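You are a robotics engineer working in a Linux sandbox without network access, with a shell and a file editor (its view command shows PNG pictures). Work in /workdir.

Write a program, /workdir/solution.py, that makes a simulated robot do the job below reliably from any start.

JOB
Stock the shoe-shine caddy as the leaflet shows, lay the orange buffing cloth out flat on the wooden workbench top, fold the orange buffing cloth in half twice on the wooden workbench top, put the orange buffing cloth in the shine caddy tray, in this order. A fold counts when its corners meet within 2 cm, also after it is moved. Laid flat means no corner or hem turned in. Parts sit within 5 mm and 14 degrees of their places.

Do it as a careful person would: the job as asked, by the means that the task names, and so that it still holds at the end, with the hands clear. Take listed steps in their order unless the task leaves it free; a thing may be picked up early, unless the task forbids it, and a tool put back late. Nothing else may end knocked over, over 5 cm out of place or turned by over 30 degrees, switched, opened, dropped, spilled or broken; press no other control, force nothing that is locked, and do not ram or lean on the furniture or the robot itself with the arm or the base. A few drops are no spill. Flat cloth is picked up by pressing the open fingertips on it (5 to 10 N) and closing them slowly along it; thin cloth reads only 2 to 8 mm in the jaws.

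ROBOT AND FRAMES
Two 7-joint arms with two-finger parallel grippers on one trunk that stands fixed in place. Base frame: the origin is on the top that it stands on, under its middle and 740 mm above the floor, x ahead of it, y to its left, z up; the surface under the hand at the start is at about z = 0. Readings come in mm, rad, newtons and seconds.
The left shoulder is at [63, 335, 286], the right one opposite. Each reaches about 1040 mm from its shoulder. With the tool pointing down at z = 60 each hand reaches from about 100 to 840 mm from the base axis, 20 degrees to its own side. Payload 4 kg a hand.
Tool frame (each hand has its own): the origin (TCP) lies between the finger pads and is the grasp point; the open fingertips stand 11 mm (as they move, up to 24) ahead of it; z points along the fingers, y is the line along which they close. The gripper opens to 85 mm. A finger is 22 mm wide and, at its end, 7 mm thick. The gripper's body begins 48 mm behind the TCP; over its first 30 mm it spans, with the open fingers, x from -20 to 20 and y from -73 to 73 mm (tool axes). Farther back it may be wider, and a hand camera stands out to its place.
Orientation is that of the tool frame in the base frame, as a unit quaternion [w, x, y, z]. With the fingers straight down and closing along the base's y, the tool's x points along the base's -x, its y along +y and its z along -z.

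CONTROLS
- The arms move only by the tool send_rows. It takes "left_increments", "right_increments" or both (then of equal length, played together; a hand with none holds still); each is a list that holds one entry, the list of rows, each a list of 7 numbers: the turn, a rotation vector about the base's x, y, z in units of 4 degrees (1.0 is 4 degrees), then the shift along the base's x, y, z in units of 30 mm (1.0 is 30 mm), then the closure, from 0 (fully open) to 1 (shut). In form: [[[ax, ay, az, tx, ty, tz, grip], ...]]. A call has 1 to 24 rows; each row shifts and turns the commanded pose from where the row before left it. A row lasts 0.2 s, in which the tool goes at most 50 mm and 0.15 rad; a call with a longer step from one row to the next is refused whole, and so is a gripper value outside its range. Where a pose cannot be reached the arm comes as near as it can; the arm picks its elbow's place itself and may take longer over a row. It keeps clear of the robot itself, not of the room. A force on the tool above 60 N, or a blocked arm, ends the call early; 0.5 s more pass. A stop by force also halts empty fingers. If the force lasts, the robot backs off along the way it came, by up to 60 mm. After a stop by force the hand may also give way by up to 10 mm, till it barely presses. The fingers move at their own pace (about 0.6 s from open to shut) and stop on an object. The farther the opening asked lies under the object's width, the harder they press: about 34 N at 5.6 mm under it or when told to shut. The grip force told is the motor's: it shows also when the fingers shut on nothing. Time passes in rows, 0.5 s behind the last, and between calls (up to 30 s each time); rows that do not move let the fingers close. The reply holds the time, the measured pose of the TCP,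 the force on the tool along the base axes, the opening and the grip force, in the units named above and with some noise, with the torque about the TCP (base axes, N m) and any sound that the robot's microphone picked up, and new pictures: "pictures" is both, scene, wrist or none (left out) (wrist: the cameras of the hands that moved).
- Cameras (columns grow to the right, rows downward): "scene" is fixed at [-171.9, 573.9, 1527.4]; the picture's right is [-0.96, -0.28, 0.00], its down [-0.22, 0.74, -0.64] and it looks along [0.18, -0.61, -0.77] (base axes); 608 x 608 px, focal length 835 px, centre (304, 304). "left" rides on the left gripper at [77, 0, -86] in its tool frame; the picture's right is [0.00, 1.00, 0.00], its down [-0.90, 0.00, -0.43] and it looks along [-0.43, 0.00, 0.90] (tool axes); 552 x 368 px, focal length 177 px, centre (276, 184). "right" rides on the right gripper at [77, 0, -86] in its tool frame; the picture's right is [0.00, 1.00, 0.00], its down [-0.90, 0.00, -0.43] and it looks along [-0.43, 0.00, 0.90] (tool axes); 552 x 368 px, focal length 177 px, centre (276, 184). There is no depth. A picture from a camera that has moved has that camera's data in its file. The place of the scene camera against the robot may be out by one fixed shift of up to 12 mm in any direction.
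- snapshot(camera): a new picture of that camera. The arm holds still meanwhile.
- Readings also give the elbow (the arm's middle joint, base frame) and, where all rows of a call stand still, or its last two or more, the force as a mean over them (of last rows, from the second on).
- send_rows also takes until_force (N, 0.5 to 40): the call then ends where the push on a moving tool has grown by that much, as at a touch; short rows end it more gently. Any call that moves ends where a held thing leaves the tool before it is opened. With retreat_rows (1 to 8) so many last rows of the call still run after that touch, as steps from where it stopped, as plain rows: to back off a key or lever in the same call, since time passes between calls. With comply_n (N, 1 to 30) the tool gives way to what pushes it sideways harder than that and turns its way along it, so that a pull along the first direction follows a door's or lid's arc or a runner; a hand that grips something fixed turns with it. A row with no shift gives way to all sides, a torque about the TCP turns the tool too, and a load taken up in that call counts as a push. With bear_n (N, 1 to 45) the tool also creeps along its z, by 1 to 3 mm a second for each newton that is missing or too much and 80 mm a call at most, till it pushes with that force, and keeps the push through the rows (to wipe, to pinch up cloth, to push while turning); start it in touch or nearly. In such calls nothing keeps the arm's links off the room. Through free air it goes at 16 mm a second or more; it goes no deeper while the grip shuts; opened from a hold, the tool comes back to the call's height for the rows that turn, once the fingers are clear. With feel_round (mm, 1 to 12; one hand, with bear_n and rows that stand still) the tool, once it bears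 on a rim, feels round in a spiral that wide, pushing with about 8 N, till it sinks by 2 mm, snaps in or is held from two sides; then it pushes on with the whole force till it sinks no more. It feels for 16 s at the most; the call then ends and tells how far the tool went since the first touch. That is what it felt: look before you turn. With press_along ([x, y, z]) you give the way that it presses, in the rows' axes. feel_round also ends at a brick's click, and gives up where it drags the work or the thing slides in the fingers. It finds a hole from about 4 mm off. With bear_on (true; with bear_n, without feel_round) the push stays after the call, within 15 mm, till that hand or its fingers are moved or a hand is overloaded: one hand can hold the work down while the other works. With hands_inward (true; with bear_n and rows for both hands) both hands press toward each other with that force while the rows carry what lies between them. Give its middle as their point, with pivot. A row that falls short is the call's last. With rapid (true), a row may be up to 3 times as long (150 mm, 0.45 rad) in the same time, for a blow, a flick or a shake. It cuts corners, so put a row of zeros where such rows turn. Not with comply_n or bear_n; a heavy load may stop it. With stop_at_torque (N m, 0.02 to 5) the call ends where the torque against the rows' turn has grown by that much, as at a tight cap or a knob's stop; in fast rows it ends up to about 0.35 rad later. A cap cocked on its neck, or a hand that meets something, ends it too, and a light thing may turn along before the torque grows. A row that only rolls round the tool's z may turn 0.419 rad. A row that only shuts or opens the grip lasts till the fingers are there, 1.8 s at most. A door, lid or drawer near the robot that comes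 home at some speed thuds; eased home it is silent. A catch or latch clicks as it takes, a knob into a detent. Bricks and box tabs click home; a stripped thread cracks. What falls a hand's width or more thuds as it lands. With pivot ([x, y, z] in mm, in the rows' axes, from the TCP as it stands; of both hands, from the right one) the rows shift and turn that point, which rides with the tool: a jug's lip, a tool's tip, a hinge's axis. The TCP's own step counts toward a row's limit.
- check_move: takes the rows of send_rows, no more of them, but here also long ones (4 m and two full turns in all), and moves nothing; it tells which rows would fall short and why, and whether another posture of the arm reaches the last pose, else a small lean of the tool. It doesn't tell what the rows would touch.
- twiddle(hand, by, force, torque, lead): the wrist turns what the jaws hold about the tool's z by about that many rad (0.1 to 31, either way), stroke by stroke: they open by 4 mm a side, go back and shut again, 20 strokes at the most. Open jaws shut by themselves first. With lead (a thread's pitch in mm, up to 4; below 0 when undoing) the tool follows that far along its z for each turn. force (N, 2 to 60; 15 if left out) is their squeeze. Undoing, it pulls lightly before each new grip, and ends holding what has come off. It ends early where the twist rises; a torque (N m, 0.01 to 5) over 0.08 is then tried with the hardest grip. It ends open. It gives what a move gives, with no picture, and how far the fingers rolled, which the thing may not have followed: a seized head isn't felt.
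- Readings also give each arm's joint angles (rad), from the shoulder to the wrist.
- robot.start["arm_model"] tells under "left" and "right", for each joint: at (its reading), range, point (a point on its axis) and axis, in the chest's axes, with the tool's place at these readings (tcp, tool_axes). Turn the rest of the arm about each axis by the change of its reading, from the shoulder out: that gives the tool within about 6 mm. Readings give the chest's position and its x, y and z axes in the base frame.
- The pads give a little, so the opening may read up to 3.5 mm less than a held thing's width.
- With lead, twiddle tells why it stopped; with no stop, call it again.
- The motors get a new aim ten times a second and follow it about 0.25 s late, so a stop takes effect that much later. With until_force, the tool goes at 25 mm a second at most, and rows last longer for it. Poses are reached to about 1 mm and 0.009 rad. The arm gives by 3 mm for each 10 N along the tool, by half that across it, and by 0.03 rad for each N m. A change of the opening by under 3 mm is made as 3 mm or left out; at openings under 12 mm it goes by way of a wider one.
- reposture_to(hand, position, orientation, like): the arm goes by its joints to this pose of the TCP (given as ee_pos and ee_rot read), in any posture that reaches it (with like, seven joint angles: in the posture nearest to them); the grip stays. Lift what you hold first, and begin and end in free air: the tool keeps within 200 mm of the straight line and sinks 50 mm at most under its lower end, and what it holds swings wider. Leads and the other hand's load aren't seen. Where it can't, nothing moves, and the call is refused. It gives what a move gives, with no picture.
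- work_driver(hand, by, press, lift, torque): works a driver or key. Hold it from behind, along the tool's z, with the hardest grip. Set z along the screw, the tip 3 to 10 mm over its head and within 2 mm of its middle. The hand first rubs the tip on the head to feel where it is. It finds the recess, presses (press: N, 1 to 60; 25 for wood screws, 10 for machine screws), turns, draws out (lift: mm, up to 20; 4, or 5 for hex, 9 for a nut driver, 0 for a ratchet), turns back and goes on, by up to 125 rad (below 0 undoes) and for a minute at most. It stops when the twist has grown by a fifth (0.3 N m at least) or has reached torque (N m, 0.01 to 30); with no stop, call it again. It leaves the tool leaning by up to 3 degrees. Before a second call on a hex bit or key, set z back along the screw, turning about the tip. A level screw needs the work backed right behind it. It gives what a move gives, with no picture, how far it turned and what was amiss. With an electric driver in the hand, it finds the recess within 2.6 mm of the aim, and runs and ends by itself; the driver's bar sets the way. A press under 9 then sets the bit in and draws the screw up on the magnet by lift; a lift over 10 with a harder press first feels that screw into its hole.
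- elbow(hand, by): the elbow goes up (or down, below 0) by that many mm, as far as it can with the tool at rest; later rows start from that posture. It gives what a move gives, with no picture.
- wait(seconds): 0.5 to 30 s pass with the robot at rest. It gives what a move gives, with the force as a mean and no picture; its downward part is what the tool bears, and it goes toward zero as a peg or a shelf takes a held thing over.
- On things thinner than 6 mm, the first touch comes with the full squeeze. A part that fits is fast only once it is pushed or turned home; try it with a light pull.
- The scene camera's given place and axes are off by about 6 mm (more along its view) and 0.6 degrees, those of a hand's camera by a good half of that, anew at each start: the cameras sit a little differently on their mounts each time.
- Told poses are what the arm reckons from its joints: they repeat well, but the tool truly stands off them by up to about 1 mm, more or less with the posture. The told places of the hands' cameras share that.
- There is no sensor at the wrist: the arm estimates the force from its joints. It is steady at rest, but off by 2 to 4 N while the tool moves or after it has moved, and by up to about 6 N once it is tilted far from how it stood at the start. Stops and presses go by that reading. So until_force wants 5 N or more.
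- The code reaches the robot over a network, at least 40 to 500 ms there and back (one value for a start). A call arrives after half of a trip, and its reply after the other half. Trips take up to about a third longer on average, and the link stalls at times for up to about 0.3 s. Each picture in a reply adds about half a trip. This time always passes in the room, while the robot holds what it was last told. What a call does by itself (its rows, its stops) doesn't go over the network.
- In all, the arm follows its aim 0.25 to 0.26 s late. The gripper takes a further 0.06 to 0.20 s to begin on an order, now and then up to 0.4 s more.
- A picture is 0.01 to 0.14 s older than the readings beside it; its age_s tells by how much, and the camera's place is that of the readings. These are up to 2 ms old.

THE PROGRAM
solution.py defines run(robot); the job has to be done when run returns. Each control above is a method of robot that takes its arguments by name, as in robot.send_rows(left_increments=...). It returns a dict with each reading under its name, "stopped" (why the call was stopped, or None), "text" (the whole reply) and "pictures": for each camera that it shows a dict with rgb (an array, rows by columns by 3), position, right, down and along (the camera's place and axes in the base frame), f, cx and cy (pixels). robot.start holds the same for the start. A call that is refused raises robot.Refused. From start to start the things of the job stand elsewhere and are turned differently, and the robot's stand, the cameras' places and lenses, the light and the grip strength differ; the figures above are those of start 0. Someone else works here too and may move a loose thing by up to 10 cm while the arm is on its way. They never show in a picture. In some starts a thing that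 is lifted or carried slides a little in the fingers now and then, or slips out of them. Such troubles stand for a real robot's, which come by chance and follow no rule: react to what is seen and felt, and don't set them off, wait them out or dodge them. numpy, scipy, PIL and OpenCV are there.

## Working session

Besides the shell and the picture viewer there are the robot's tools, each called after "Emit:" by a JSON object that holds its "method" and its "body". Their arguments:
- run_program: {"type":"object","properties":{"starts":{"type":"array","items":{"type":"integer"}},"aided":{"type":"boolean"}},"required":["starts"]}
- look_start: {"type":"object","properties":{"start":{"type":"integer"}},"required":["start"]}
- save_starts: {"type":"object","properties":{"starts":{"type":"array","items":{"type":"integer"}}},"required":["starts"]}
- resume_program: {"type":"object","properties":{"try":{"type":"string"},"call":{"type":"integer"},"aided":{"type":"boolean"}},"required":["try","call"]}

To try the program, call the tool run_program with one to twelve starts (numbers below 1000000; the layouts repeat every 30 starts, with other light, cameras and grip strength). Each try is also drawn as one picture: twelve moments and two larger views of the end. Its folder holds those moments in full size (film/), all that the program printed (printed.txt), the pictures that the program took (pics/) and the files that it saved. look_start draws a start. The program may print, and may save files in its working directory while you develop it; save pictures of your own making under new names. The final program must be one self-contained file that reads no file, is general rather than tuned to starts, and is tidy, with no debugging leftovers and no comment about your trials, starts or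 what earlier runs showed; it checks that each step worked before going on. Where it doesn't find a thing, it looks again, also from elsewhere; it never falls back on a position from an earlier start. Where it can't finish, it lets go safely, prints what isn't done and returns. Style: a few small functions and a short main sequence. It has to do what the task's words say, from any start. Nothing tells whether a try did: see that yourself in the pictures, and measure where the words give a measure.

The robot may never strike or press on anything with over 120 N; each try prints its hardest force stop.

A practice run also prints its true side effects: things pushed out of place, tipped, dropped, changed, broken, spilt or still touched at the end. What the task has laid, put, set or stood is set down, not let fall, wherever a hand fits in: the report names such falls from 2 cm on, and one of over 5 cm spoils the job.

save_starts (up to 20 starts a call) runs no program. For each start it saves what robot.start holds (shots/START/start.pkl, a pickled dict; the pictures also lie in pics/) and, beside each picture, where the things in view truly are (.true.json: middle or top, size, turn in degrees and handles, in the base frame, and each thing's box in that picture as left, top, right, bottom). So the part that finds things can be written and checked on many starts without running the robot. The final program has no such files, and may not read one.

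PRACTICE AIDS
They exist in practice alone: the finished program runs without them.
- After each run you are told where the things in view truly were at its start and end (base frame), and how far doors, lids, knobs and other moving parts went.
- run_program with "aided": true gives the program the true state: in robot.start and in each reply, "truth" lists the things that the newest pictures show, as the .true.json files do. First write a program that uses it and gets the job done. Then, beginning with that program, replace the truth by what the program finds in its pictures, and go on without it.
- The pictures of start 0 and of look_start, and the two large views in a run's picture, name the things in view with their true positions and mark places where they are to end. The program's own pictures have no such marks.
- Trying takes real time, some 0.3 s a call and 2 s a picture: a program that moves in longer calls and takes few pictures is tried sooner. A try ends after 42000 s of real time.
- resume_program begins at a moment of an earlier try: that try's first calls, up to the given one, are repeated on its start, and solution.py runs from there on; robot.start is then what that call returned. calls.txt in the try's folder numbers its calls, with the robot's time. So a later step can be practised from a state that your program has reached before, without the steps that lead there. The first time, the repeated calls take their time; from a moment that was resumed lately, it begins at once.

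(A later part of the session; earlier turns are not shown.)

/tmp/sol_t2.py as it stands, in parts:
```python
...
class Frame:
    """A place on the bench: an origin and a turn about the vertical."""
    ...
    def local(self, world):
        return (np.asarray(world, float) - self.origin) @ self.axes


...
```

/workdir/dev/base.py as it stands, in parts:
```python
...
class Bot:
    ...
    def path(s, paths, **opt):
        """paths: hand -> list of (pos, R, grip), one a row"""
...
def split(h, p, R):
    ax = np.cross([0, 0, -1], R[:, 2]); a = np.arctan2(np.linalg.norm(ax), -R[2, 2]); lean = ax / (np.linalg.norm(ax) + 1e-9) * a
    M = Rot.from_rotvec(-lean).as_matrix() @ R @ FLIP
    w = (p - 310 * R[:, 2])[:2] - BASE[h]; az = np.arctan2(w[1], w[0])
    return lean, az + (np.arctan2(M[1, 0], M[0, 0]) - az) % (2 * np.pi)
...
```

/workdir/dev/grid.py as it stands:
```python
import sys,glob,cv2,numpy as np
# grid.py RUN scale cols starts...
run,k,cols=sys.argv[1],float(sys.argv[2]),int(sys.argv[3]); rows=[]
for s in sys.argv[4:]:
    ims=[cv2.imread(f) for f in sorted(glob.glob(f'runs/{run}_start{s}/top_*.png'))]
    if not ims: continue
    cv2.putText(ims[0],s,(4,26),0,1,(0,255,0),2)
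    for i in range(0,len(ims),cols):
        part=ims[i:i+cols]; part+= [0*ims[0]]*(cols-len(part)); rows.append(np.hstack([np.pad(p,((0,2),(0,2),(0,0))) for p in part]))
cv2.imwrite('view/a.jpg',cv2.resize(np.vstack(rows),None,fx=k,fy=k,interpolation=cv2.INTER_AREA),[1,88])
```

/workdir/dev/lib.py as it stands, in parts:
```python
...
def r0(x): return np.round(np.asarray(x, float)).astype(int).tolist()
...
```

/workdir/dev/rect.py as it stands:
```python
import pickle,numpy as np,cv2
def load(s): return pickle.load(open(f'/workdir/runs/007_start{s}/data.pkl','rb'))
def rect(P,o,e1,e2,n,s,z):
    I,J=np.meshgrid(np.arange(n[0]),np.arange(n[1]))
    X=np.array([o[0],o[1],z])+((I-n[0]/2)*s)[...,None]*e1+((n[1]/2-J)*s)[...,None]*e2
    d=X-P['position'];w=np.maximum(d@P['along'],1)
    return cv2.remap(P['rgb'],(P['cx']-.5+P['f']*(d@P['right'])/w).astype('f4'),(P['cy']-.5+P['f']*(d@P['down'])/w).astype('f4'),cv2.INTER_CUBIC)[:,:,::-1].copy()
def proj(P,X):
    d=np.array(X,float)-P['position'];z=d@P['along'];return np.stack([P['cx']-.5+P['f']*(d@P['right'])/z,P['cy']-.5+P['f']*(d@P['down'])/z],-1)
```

View /workdir/view/a.jpg

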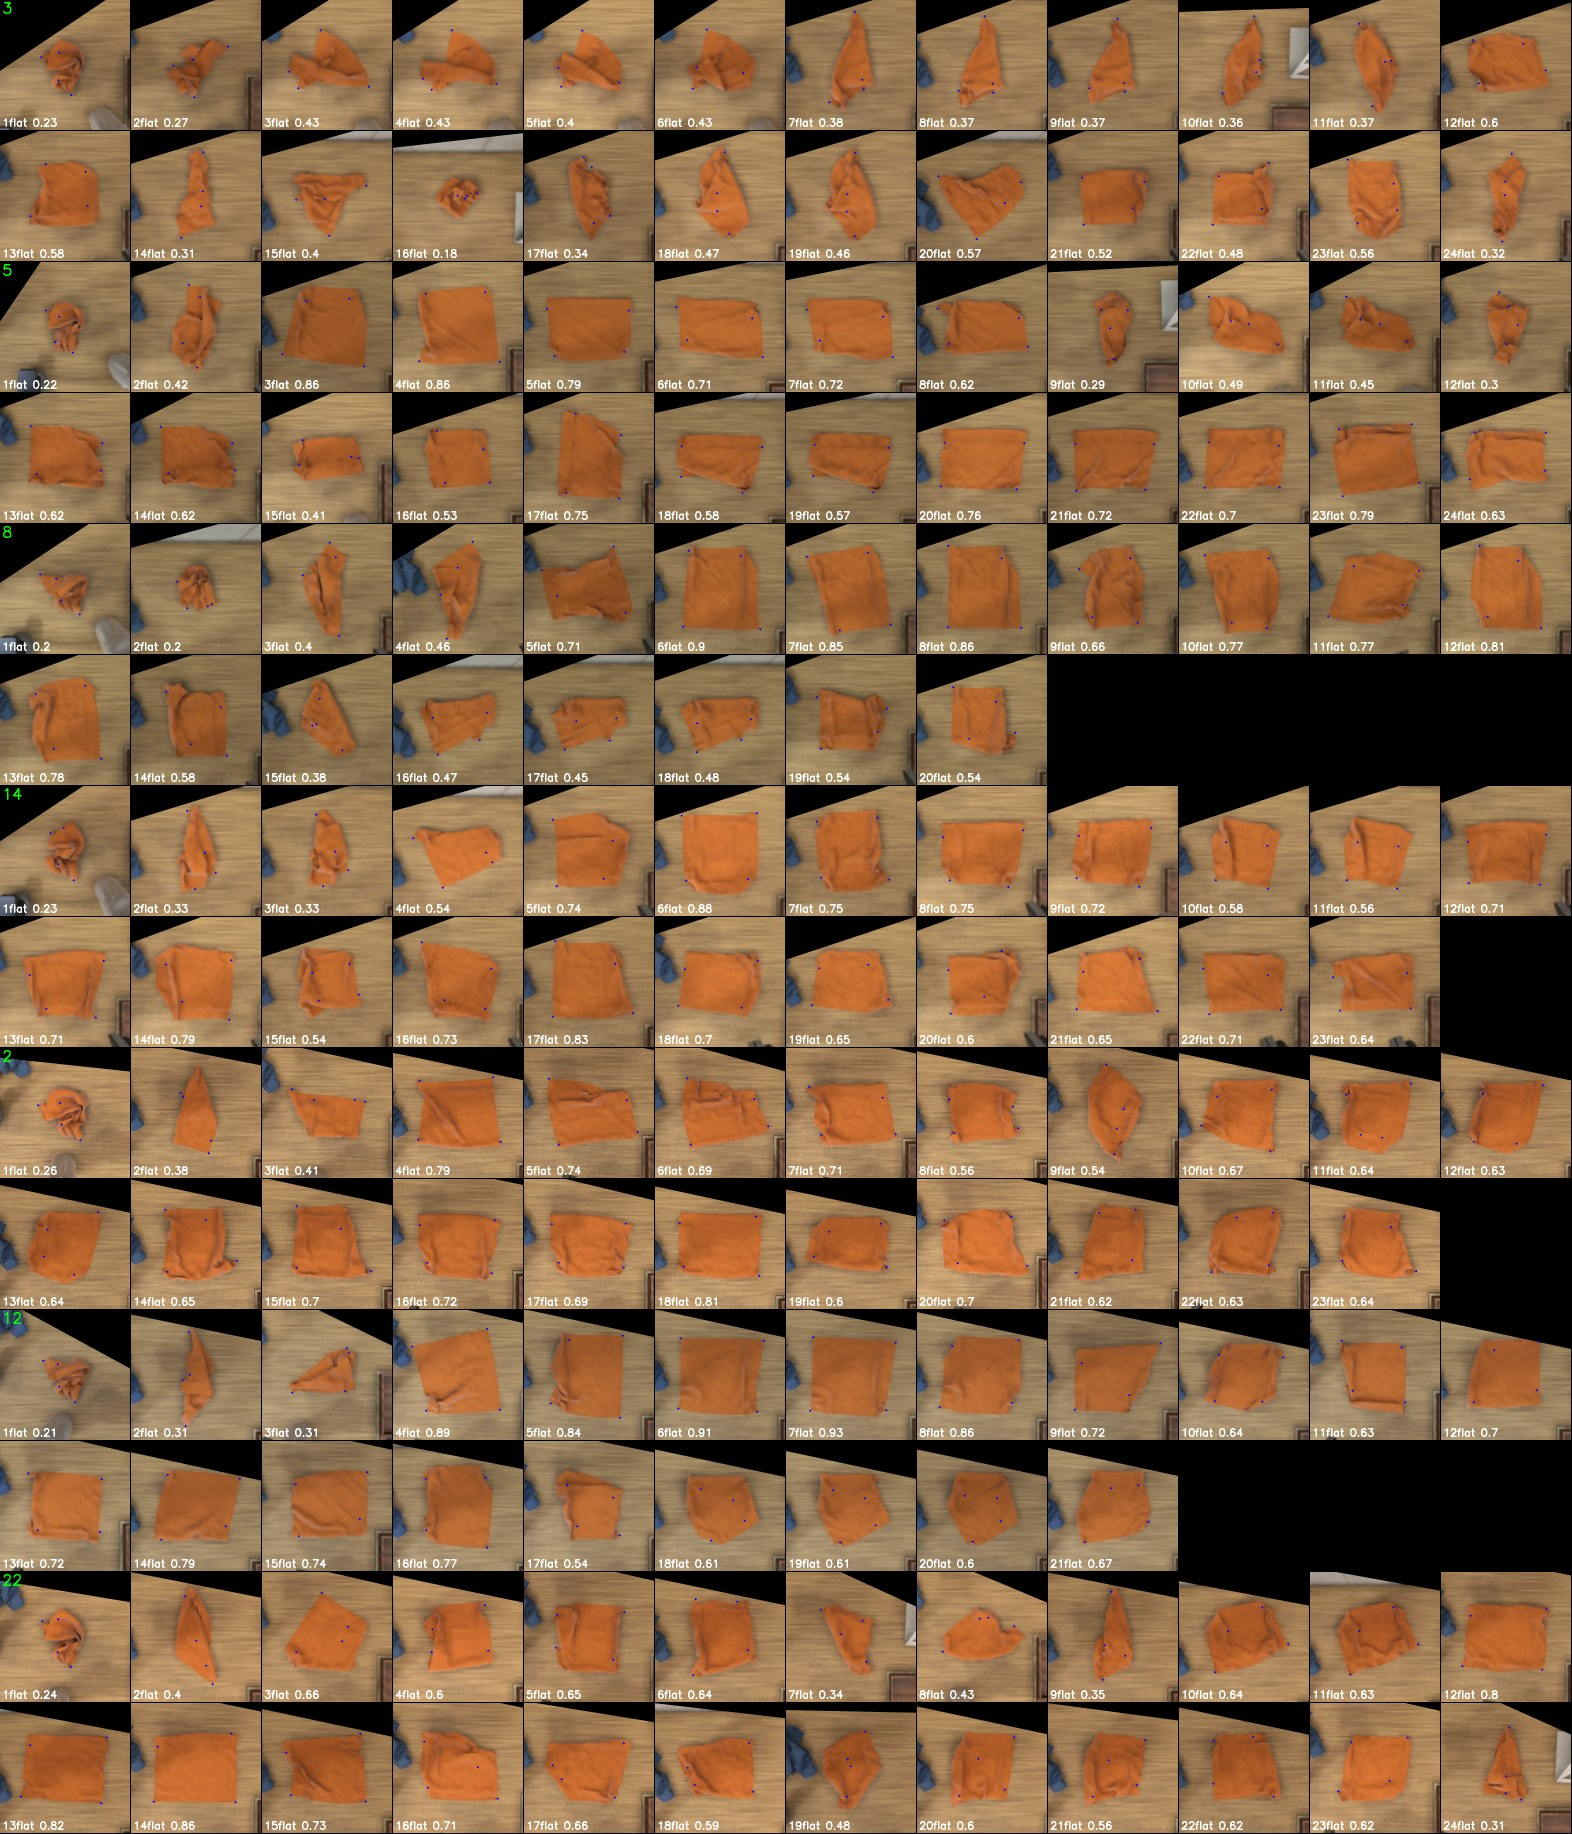

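```bash
cd /workdir && cat dev/lib.py && cat > dev/a41.py <<'E'
import sys; sys.path.insert(0,'/workdir/dev')
from lib import *
import pickle
run=sys.argv[1]
for s in sys.argv[2:]:
    D,mount,wood,cad=pickle.load(open(f'/workdir/runs/{run}_start{s}/data.pkl','rb'))
    n=0;prev=None
    for i,d in enumerate(D):
        if d['tag']=='flat':
            n+=1;prev=d
        if d['tag']=='carry' and len(d['gaps'])==2 and prev['open']>0.78 and i+4<len(D):
            L=Frame(*d['lane']);h,l,o,f=D[i+1:i+5]
            print(s,n,prev['open'],'->',f['open'],'fling' if d['V']['fling'] else 'trail','ear',round(d['ear']),'in',d['V']['inset'],'drop',d['V']['drop'],d['gaps'])
            order=np.lexsort((L.local(h['K'])[:,1],-(h['K'][:,2]>np.median(h['K'][:,2])).astype(int)))
            for nm,e in (('hang',h),('laid',l),('open',o)):
                t=L.local(e['tips']); o0=t.mean(0)*[1,1,nm=='hang']
                print('   ',nm,r0(abs(t[0,1]-t[1,1])/2),r0((L.local(e['K'])-o0)[order]),e['open'])
            print('    end ',r0(L.local(f['K'])[order]))
E
python3 dev/a41.py 041 12 8 5 26 22 | cut -c1-150
```

```text
import pickle, sys, os
_src = ''.join(open(f'/workdir/dev/{p}.py').read() for p in ('p0_head','p1_view','p2_arm','p3_find','p4_stock','p4b_leaflet','p5_cloth'))
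exec(_src)
def r0(x): return np.round(np.asarray(x, float)).astype(int).tolist()
def r1(x): return np.round(np.asarray(x, float), 1).tolist()
def note(*a): pass
import glob, json
from rect import load
class Stub:
    def __init__(s, n): s.start = pickle.load(open(f'/workdir/shots/{n}/start.pkl', 'rb'))
def truth_of(n):
    T = {}
    for f in glob.glob(f'/workdir/shots/{n}/pics/*.true.json'):
        t = json.load(open(f)); T.update({x['name']: x for x in (t if isinstance(t, list) else t.get('things'))})
    return T
def frame_of(t): return Frame(*t['centre'][:2], np.radians(t['yaw']))
LAYOUT_B = (2, 6, 12, 22, 24, 29)
def bench_of(n):
    m = n if n in (1,2,3,6,12,14,16,18,20,22,23,26) else 2 if n in LAYOUT_B else 1
    D, T = load(m); hands = [Hand(Stub(n), s) for s in ('left', 'right')]
    v = [View(d['pic'], d['pos'], d['rot'] if np.shape(d['rot']) == (3, 3) else Rotation.from_quat(np.roll(d['rot'], -1)).as_matrix(), 85, np.zeros(6)) for d in D if d['side'] == 'right']
    return hands, Bench(hands, v, wood_tone(v), frame_of(T['wooden shine caddy']), frame_of(truth_of(n)['caddy leaflet']))
12 4 0.89 -> 0.84 fling ear 75 in 11 drop 20 [2.4, 2.4]
    hang 76 [[15, -70, -42], [9, 58, -41], [-35, -122, -274], [0, 131, -265]] 0.17
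    laid 76 [[11, -112, 1], [-13, 75, 1], [-300, -133, 3], [-247, 132, 4]] 0.79
    open 93 [[9, -135, 1], [-13, 75, 1], [-300, -132, 4], [-246, 133, 4]] 0.83
    end  [[10, -142, 1], [-6, 61, 1], [-300, -132, 4], [-246, 132, 4]]
12 5 0.84 -> 0.91 fling ear 79 in 4 drop 10 [2.4, 2.4]
    hang 81 [[19, -102, -33], [1, 69, -33], [-24, -107, -257], [-8, 120, -251]] 0.19
    laid 81 [[-6, -119, 3], [-26, 117, 1], [-274, -135, 12], [-258, 166, 2]] 0.81
    open 99 [[-6, -134, 4], [-22, 128, 1], [-273, -136, 12], [-259, 164, 3]] 0.84
    end  [[-3, -159, 1], [6, 155, 5], [-273, -136, 11], [-262, 165, 3]]
12 6 0.91 -> 0.93 fling ear 50 in 4 drop 20 [2.4, 0.0]
    hang 96 [[0, -148, -9], [-281, -138, -6], [-5, 115, -10], [-259, 176, -10]] 0.91
    laid 96 [[0, -148, 2], [-281, -138, 5], [-5, 115, 1], [-259, 176, 1]] 0.91
    open 114 [[-1, -148, 2], [-281, -137, 5], [-4, 139, 1], [-260, 177, 1]] 0.93
    end  [[-16, -163, 2], [-297, -152, 5], [-20, 125, 1], [-276, 162, 1]]
12 7 0.93 -> 0.86 fling ear 79 in 11 drop 10 [2.4, 2.4]
    hang 81 [[18, -79, -43], [9, 73, -47], [-15, -113, -249], [-14, 114, -244]] 0.19
    laid 81 [[5, -92, 1], [-20, 101, 2], [-232, -112, 1], [-244, 157, 6]] 0.77
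    open 99 [[6, -105, 1], [-25, 111, 1], [-232, -112, 1], [-244, 157, 7]] 0.8
    end  [[6, -144, 1], [-17, 108, 2], [-232, -118, 1], [-249, 156, 7]]
12 8 0.86 -> 0.72 fling ear 0 in 4 drop 10 [2.4, 2.4]
    hang 75 [[21, -77, -17], [-22, 67, -64], [-35, -90, -265], [-27, 106, -258]] 0.17
    laid 74 [[4, -100, 13], [-54, 81, 1], [-176, -97, 1], [-252, 203, 1]] 0.68
    open 94 [[2, -124, 6], [-54, 83, 1], [-176, -97, 1], [-251, 203, 1]] 0.72
    end  [[1, -124, 6], [-55, 83, 1], [-177, -97, 1], [-252, 202, 1]]
12 14 0.79 -> 0.74 fling ear 64 in 11 drop 10 [2.7, 2.4]
    hang 81 [[22, -106, -14], [-46, 91, -7], [-27, -81, -224], [-35, 152, -177]] 0.18
    laid 81 [[9, -100, 3], [-45, 84, 4], [-174, -89, 6], [-208, 175, 13]] 0.66
    open 100 [[5, -114, 1], [-44, 115, 1], [-173, -90, 6], [-209, 174, 13]] 0.72
    end  [[23, -79, 1], [-41, 154, 1], [-174, -90, 4], [-220, 181, 13]]
8 6 0.9 -> 0.85 trail ear 75 in 11 drop 10 [2.4, 2.4]
    hang 76 [[-10, -54, -37], [-12, 91, -41], [-15, -126, -258], [-41, 69, -234]] 0.15
    laid 75 [[5, -55, 1], [6, 89, 1], [-287, -160, 1], [-276, 80, 1]] 0.8
    open 93 [[5, -57, 1], [5, 125, 1], [-284, -158, 1], [-276, 80, 1]] 0.84
    end  [[21, -26, 1], [-2, 168, 1], [-258, -151, 1], [-275, 81, 2]]
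8 7 0.85 -> 0.86 trail ear 0 in 4 drop 10 [2.0, 2.0]
    hang 78 [[-19, -59, -36], [7, 100, -20], [-24, -108, -274], [-15, 84, -271]] 0.15
    laid 78 [[-35, -70, 10], [10, 105, 1], [-304, -154, 1], [-301, 124, 1]] 0.84
    open 96 [[-39, -78, 20], [8, 124, 2], [-304, -153, 1], [-301, 124, 1]] 0.86
    end  [[-39, -78, 20], [7, 124, 2], [-304, -153, 1], [-302, 124, 1]]
8 8 0.86 -> 0.66 fling ear 0 in 4 drop 20 [2.0, 2.0]
    hang 75 [[3, -49, -32], [0, 70, -34], [-11, -137, -270], [-36, 65, -256]] 0.15
    laid 75 [[-32, -77, 1], [-14, 76, 1], [-218, -135, 6], [-260, 58, 18]] 0.64
    open 93 [[-36, -86, 2], [-15, 86, 1], [-218, -135, 6], [-260, 58, 18]] 0.66
    end  [[-36, -86, 2], [-16, 86, 1], [-218, -135, 6], [-261, 58, 18]]
8 12 0.81 -> 0.78 fling ear 0 in 4 drop 10 [2.7, 2.0]
    hang 79 [[-5, -61, -32], [-3, 84, -16], [-7, -125, -275], [-8, 63, -263]] 0.14
    laid 80 [[-39, -53, 1], [0, 93, 1], [-246, -124, 1], [-278, 64, 5]] 0.74
    open 99 [[-40, -55, 1], [-1, 125, 1], [-246, -124, 1], [-278, 64, 6]] 0.78
    end  [[-40, -55, 1], [-2, 125, 1], [-246, -124, 1], [-279, 64, 6]]
5 3 0.86 -> 0.86 trail ear 79 in 11 drop 10 [2.3, 2.0]
    hang 81 [[9, -117, -29], [2, 57, -39], [-17, -77, -246], [-14, 103, -244]] 0.15
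    laid 80 [[-15, -127, 1], [-13, 69, 1], [-257, -96, 1], [-256, 127, 1]] 0.77
    open 98 [[-23, -134, 1], [12, 153, 1], [-256, -96, 1], [-256, 127, 1]] 0.85
    end  [[6, -122, 1], [8, 184, 1], [-251, -96, 1], [-256, 129, 1]]
5 4 0.86 -> 0.79 fling ear 50 in 4 drop 20 [2.0, 2.0]
    hang 108 [[-10, -122, -20], [-25, 112, -21], [-2, -130, -251], [-7, 135, -225]] 0.17
    laid 107 [[-16, -130, 12], [-24, 106, 1], [-196, -154, 4], [-171, 154, 5]] 0.75
    open 126 [[-16, -138, 1], [-23, 105, 1], [-196, -155, 5], [-171, 154, 5]] 0.77
    end  [[-4, -120, 1], [-21, 145, 1], [-184, -146, 6], [-176, 163, 10]]
5 5 0.79 -> 0.71 fling ear 50 in 4 drop 20 [5.6, 2.0]
    hang 115 [[-38, -131, 3], [-32, 126, -25], [-32, -172, -146], [-39, 110, -192]] 0.19
    laid 115 [[-43, -130, 25], [-34, 132, 3], [-190, -186, 1], [-152, 105, 1]] 0.65
    open 133 [[-51, -114, 7], [-36, 151, 2], [-190, -186, 1], [-152, 106, 1]] 0.69
    end  [[-55, -159, 5], [-14, 130, 4], [-203, -199, 1], [-138, 89, 1]]
5 23 0.79 -> 0.63 fling ear 64 in 4 drop 10 [2.0, 2.3]
    hang 82 [[12, -89, -32], [9, 95, -17], [2, -115, -216], [-50, 134, -224]] 0.16
    laid 82 [[-6, -99, 1], [-6, 92, 1], [-155, -133, 5], [-178, 147, 2]] 0.58
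    open 100 [[-13, -109, 2], [-7, 103, 1], [-155, -133, 5], [-179, 148, 1]] 0.59
    end  [[-9, -137, 3], [-6, 134, 1], [-153, -134, 5], [-185, 152, 1]]
26 23 0.9 -> 0.71 fling ear 64 in 4 drop 10 [1.5, 2.1]
    hang 97 [[7, -97, -29], [-3, 129, -46], [-33, -102, -251], [-12, 137, -212]] 0.16
    laid 98 [[-3, -126, 12], [-37, 131, 1], [-204, -101, 1], [-188, 178, 1]] 0.65
    open 115 [[-10, -147, 10], [-38, 131, 1], [-204, -101, 1], [-188, 178, 1]] 0.68
    end  [[-5, -158, 9], [-35, 144, 1], [-204, -101, 1], [-189, 179, 1]]
22 12 0.8 -> 0.82 trail ear 64 in 4 drop 10 [2.0, 2.3]
    hang 94 [[11, -115, -10], [-17, 109, -50], [-49, -124, -216], [-56, 92, -193]] 0.17
    laid 94 [[-1, -128, 14], [-40, 112, 5], [-246, -144, 9], [-213, 166, 14]] 0.76
    open 112 [[5, -147, 13], [-35, 130, 5], [-246, -142, 9], [-215, 166, 12]] 0.81
    end  [[6, -159, 9], [-25, 132, 1], [-245, -138, 9], [-220, 167, 10]]
22 13 0.82 -> 0.86 fling ear 64 in 11 drop 10 [2.3, 2.3]
    hang 98 [[12, -121, -21], [17, 112, -27], [2, -144, -225], [-27, 131, -230]] 0.19
    laid 97 [[13, -127, 1], [15, 126, 1], [-194, -158, 1], [-247, 123, 11]] 0.79
    open 115 [[16, -149, 8], [12, 138, 8], [-194, -158, 1], [-247, 123, 11]] 0.83
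    end  [[17, -171, 8], [20, 141, 4], [-192, -156, 1], [-241, 123, 11]]
22 14 0.86 -> 0.73 trail ear 79 in 11 drop 20 [2.0, 2.0]
    hang 89 [[3, -106, -36], [-22, 100, -43], [-15, -111, -213], [-34, 114, -208]] 0.17
    laid 89 [[-1, -119, 7], [-36, 106, 1], [-229, -149, 7], [-203, 137, 9]] 0.67
    open 107 [[-3, -116, 9], [-34, 112, 1], [-229, -148, 6], [-202, 137, 9]] 0.69
    end  [[29, -125, 9], [-43, 157, 1], [-229, -145, 5], [-204, 139, 8]]
```

```bash
cd /workdir && ls -d runs/037_* runs/012_* runs/039_* | tr '\n' ' '; python3 dev/grid.py 037 0.5 12 $(ls -d runs/037_start* | sed 's/.*start//')
```

```text
runs/012_start0 runs/012_start1 runs/012_start3 runs/012_start4 runs/012_start5 runs/012_start7 runs/037_start1 runs/037_start14 runs/037_start16 runs/037_start18 runs/037_start20 runs/037_start23 runs/037_start26 runs/037_start3 runs/039_start0 runs/039_start1 runs/039_start14 runs/039_start16 runs/039_start18 runs/039_start19 runs/039_start20 runs/039_start23 runs/039_start26 runs/039_start3 runs/039_start5 runs/039_start8 
```

View /workdir/view/a.jpg

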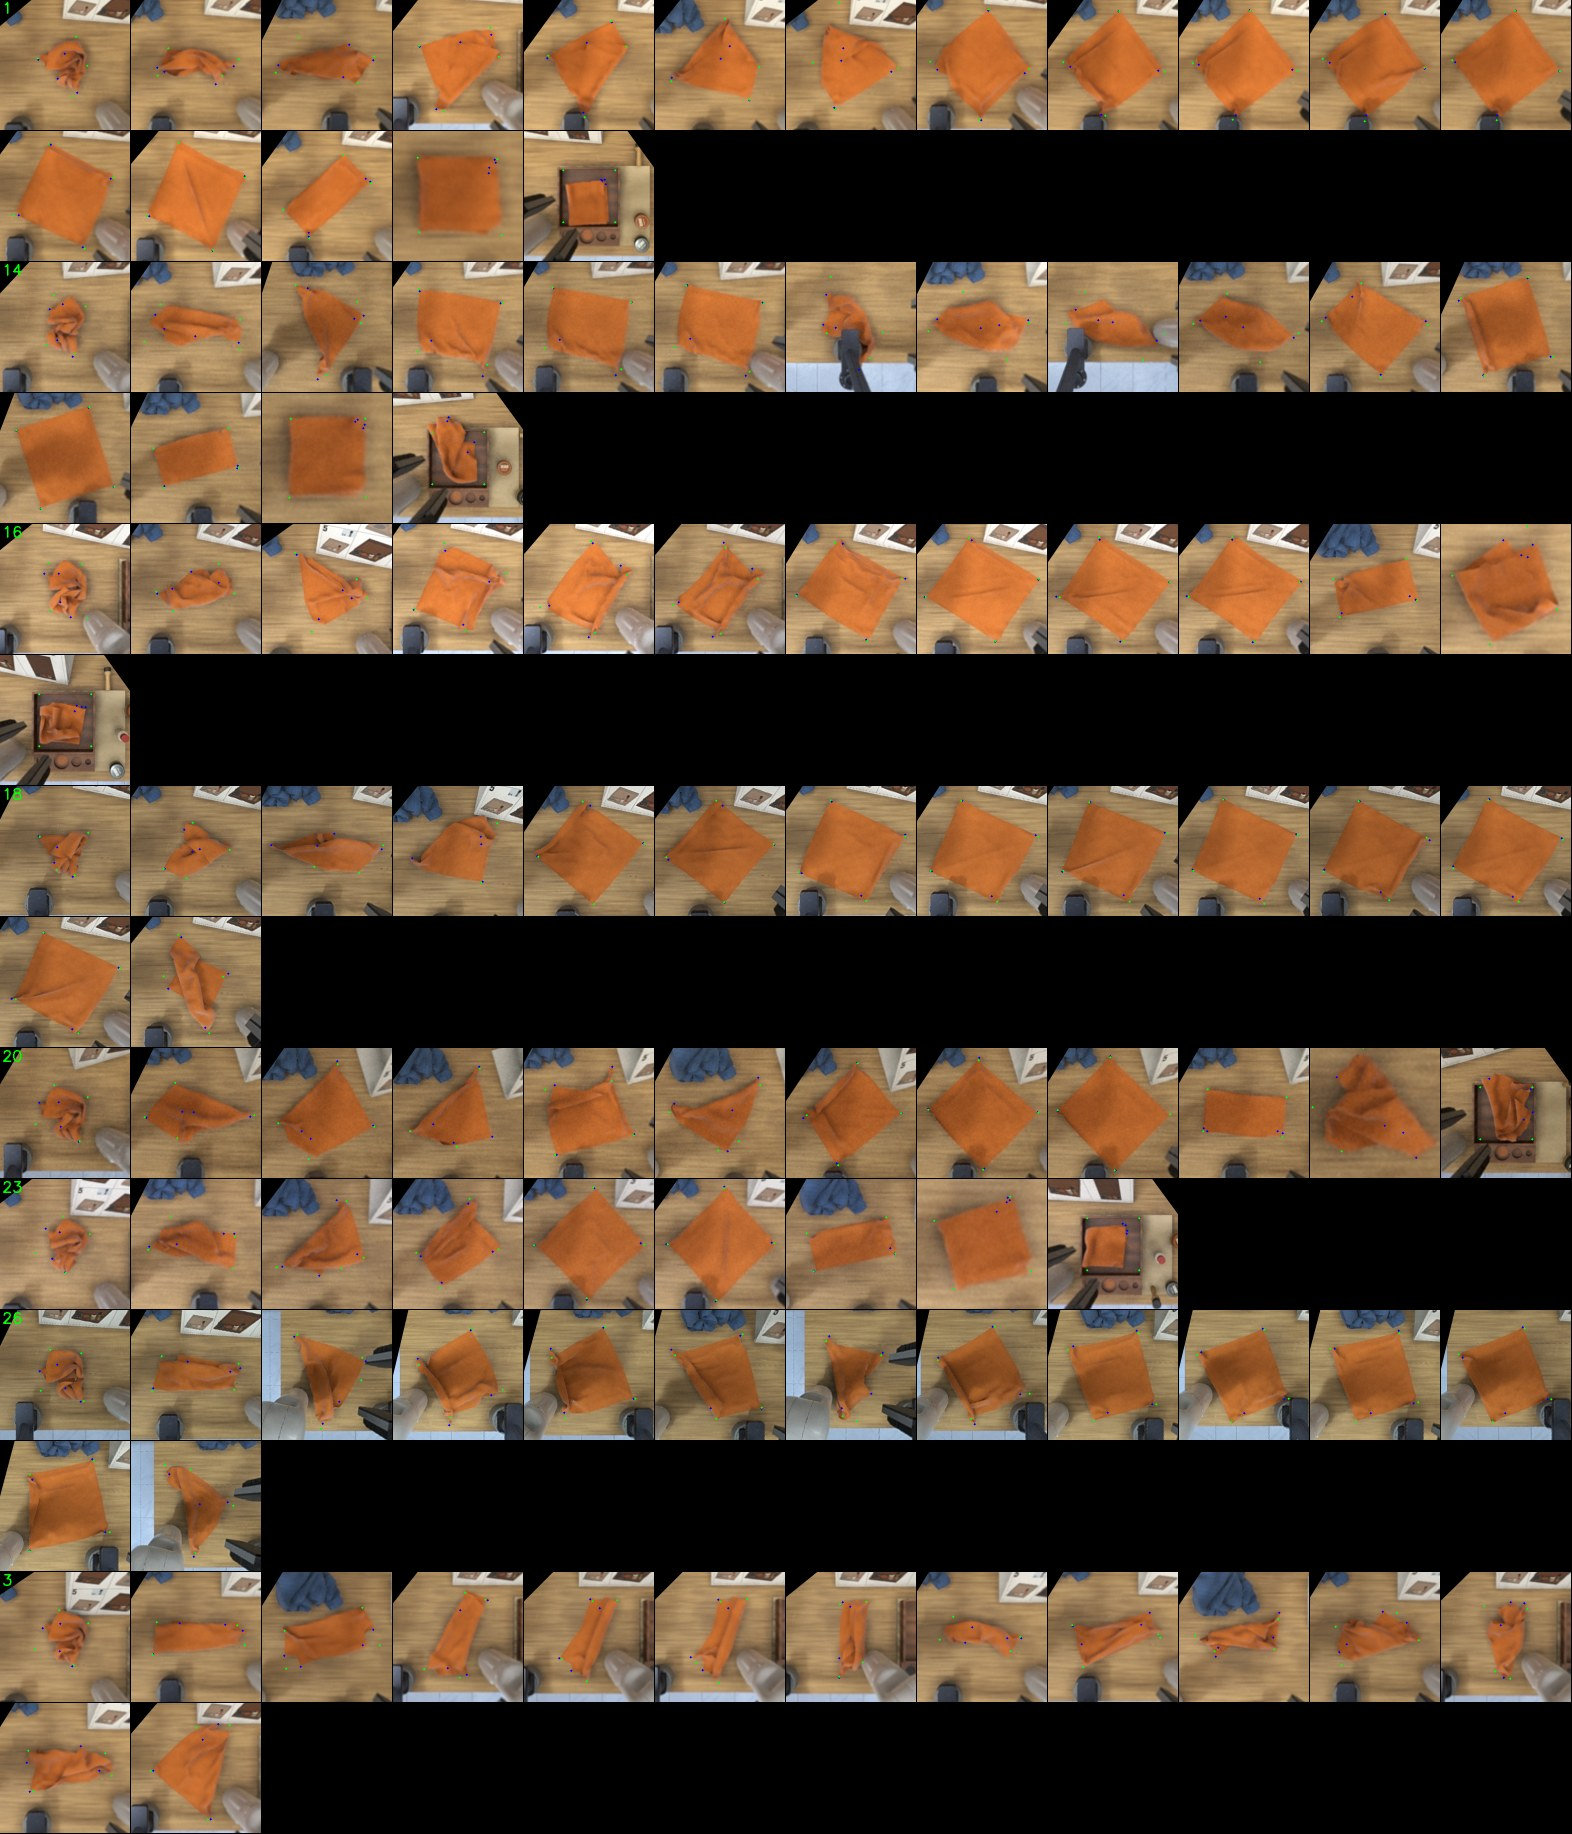

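```bash
cd /workdir && cat > dev/seq.py <<'E'
# seq.py RUN start:n ... -> pictures of the moves that follow look n
import sys,pickle,cv2,numpy as np
run=sys.argv[1];rows=[]
for a in sys.argv[2:]:
    s,n=a.split(':');D=pickle.load(open(f'runs/{run}_start{s}/data.pkl','rb'))[0]
    idx=[i for i,d in enumerate(D) if 'ring' in d];part=D[idx[int(n)-1]+1:idx[int(n)] if int(n)<len(idx) else None][:4]
    ims=[d['views'][0][0]['rgb'][:,76:476,::-1].copy() for d in part]
    for im,d in zip(ims,part): cv2.putText(im,a+d['tag'],(4,20),0,.7,(0,255,0),2)
    rows.append(np.hstack(ims+[0*ims[0]]*(4-len(ims))))
cv2.imwrite('view/a.jpg',np.vstack(rows),[1,88])
E
python3 dev/seq.py 041 12:7 22:14 8:6 5:4
```

```text
(no output)
```

View /workdir/view/a.jpg

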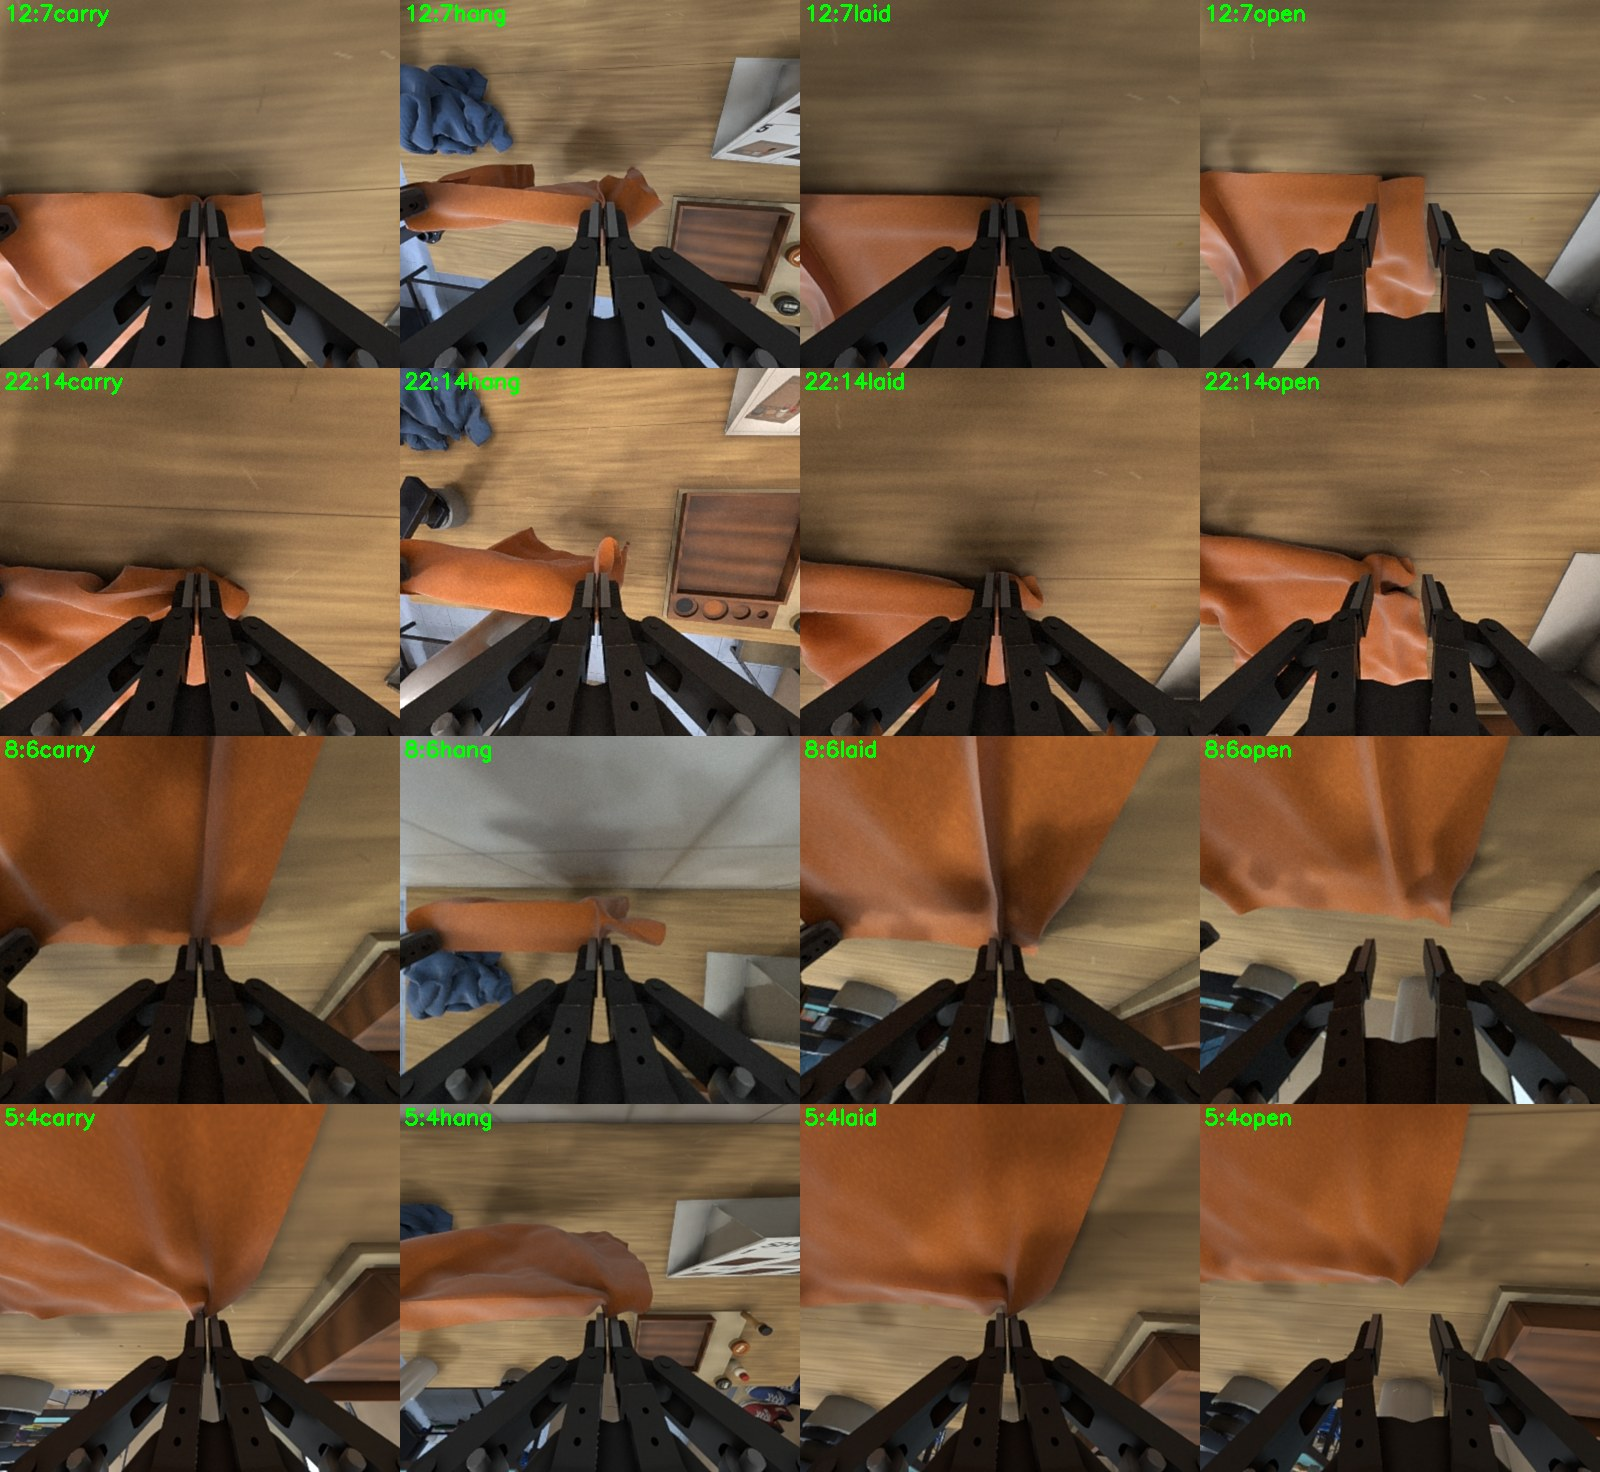

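```bash
cd /workdir; python3 dev/grid.py 039 0.42 14 0 1 14 16 18 19 20 23
```

```text
(no output)
```

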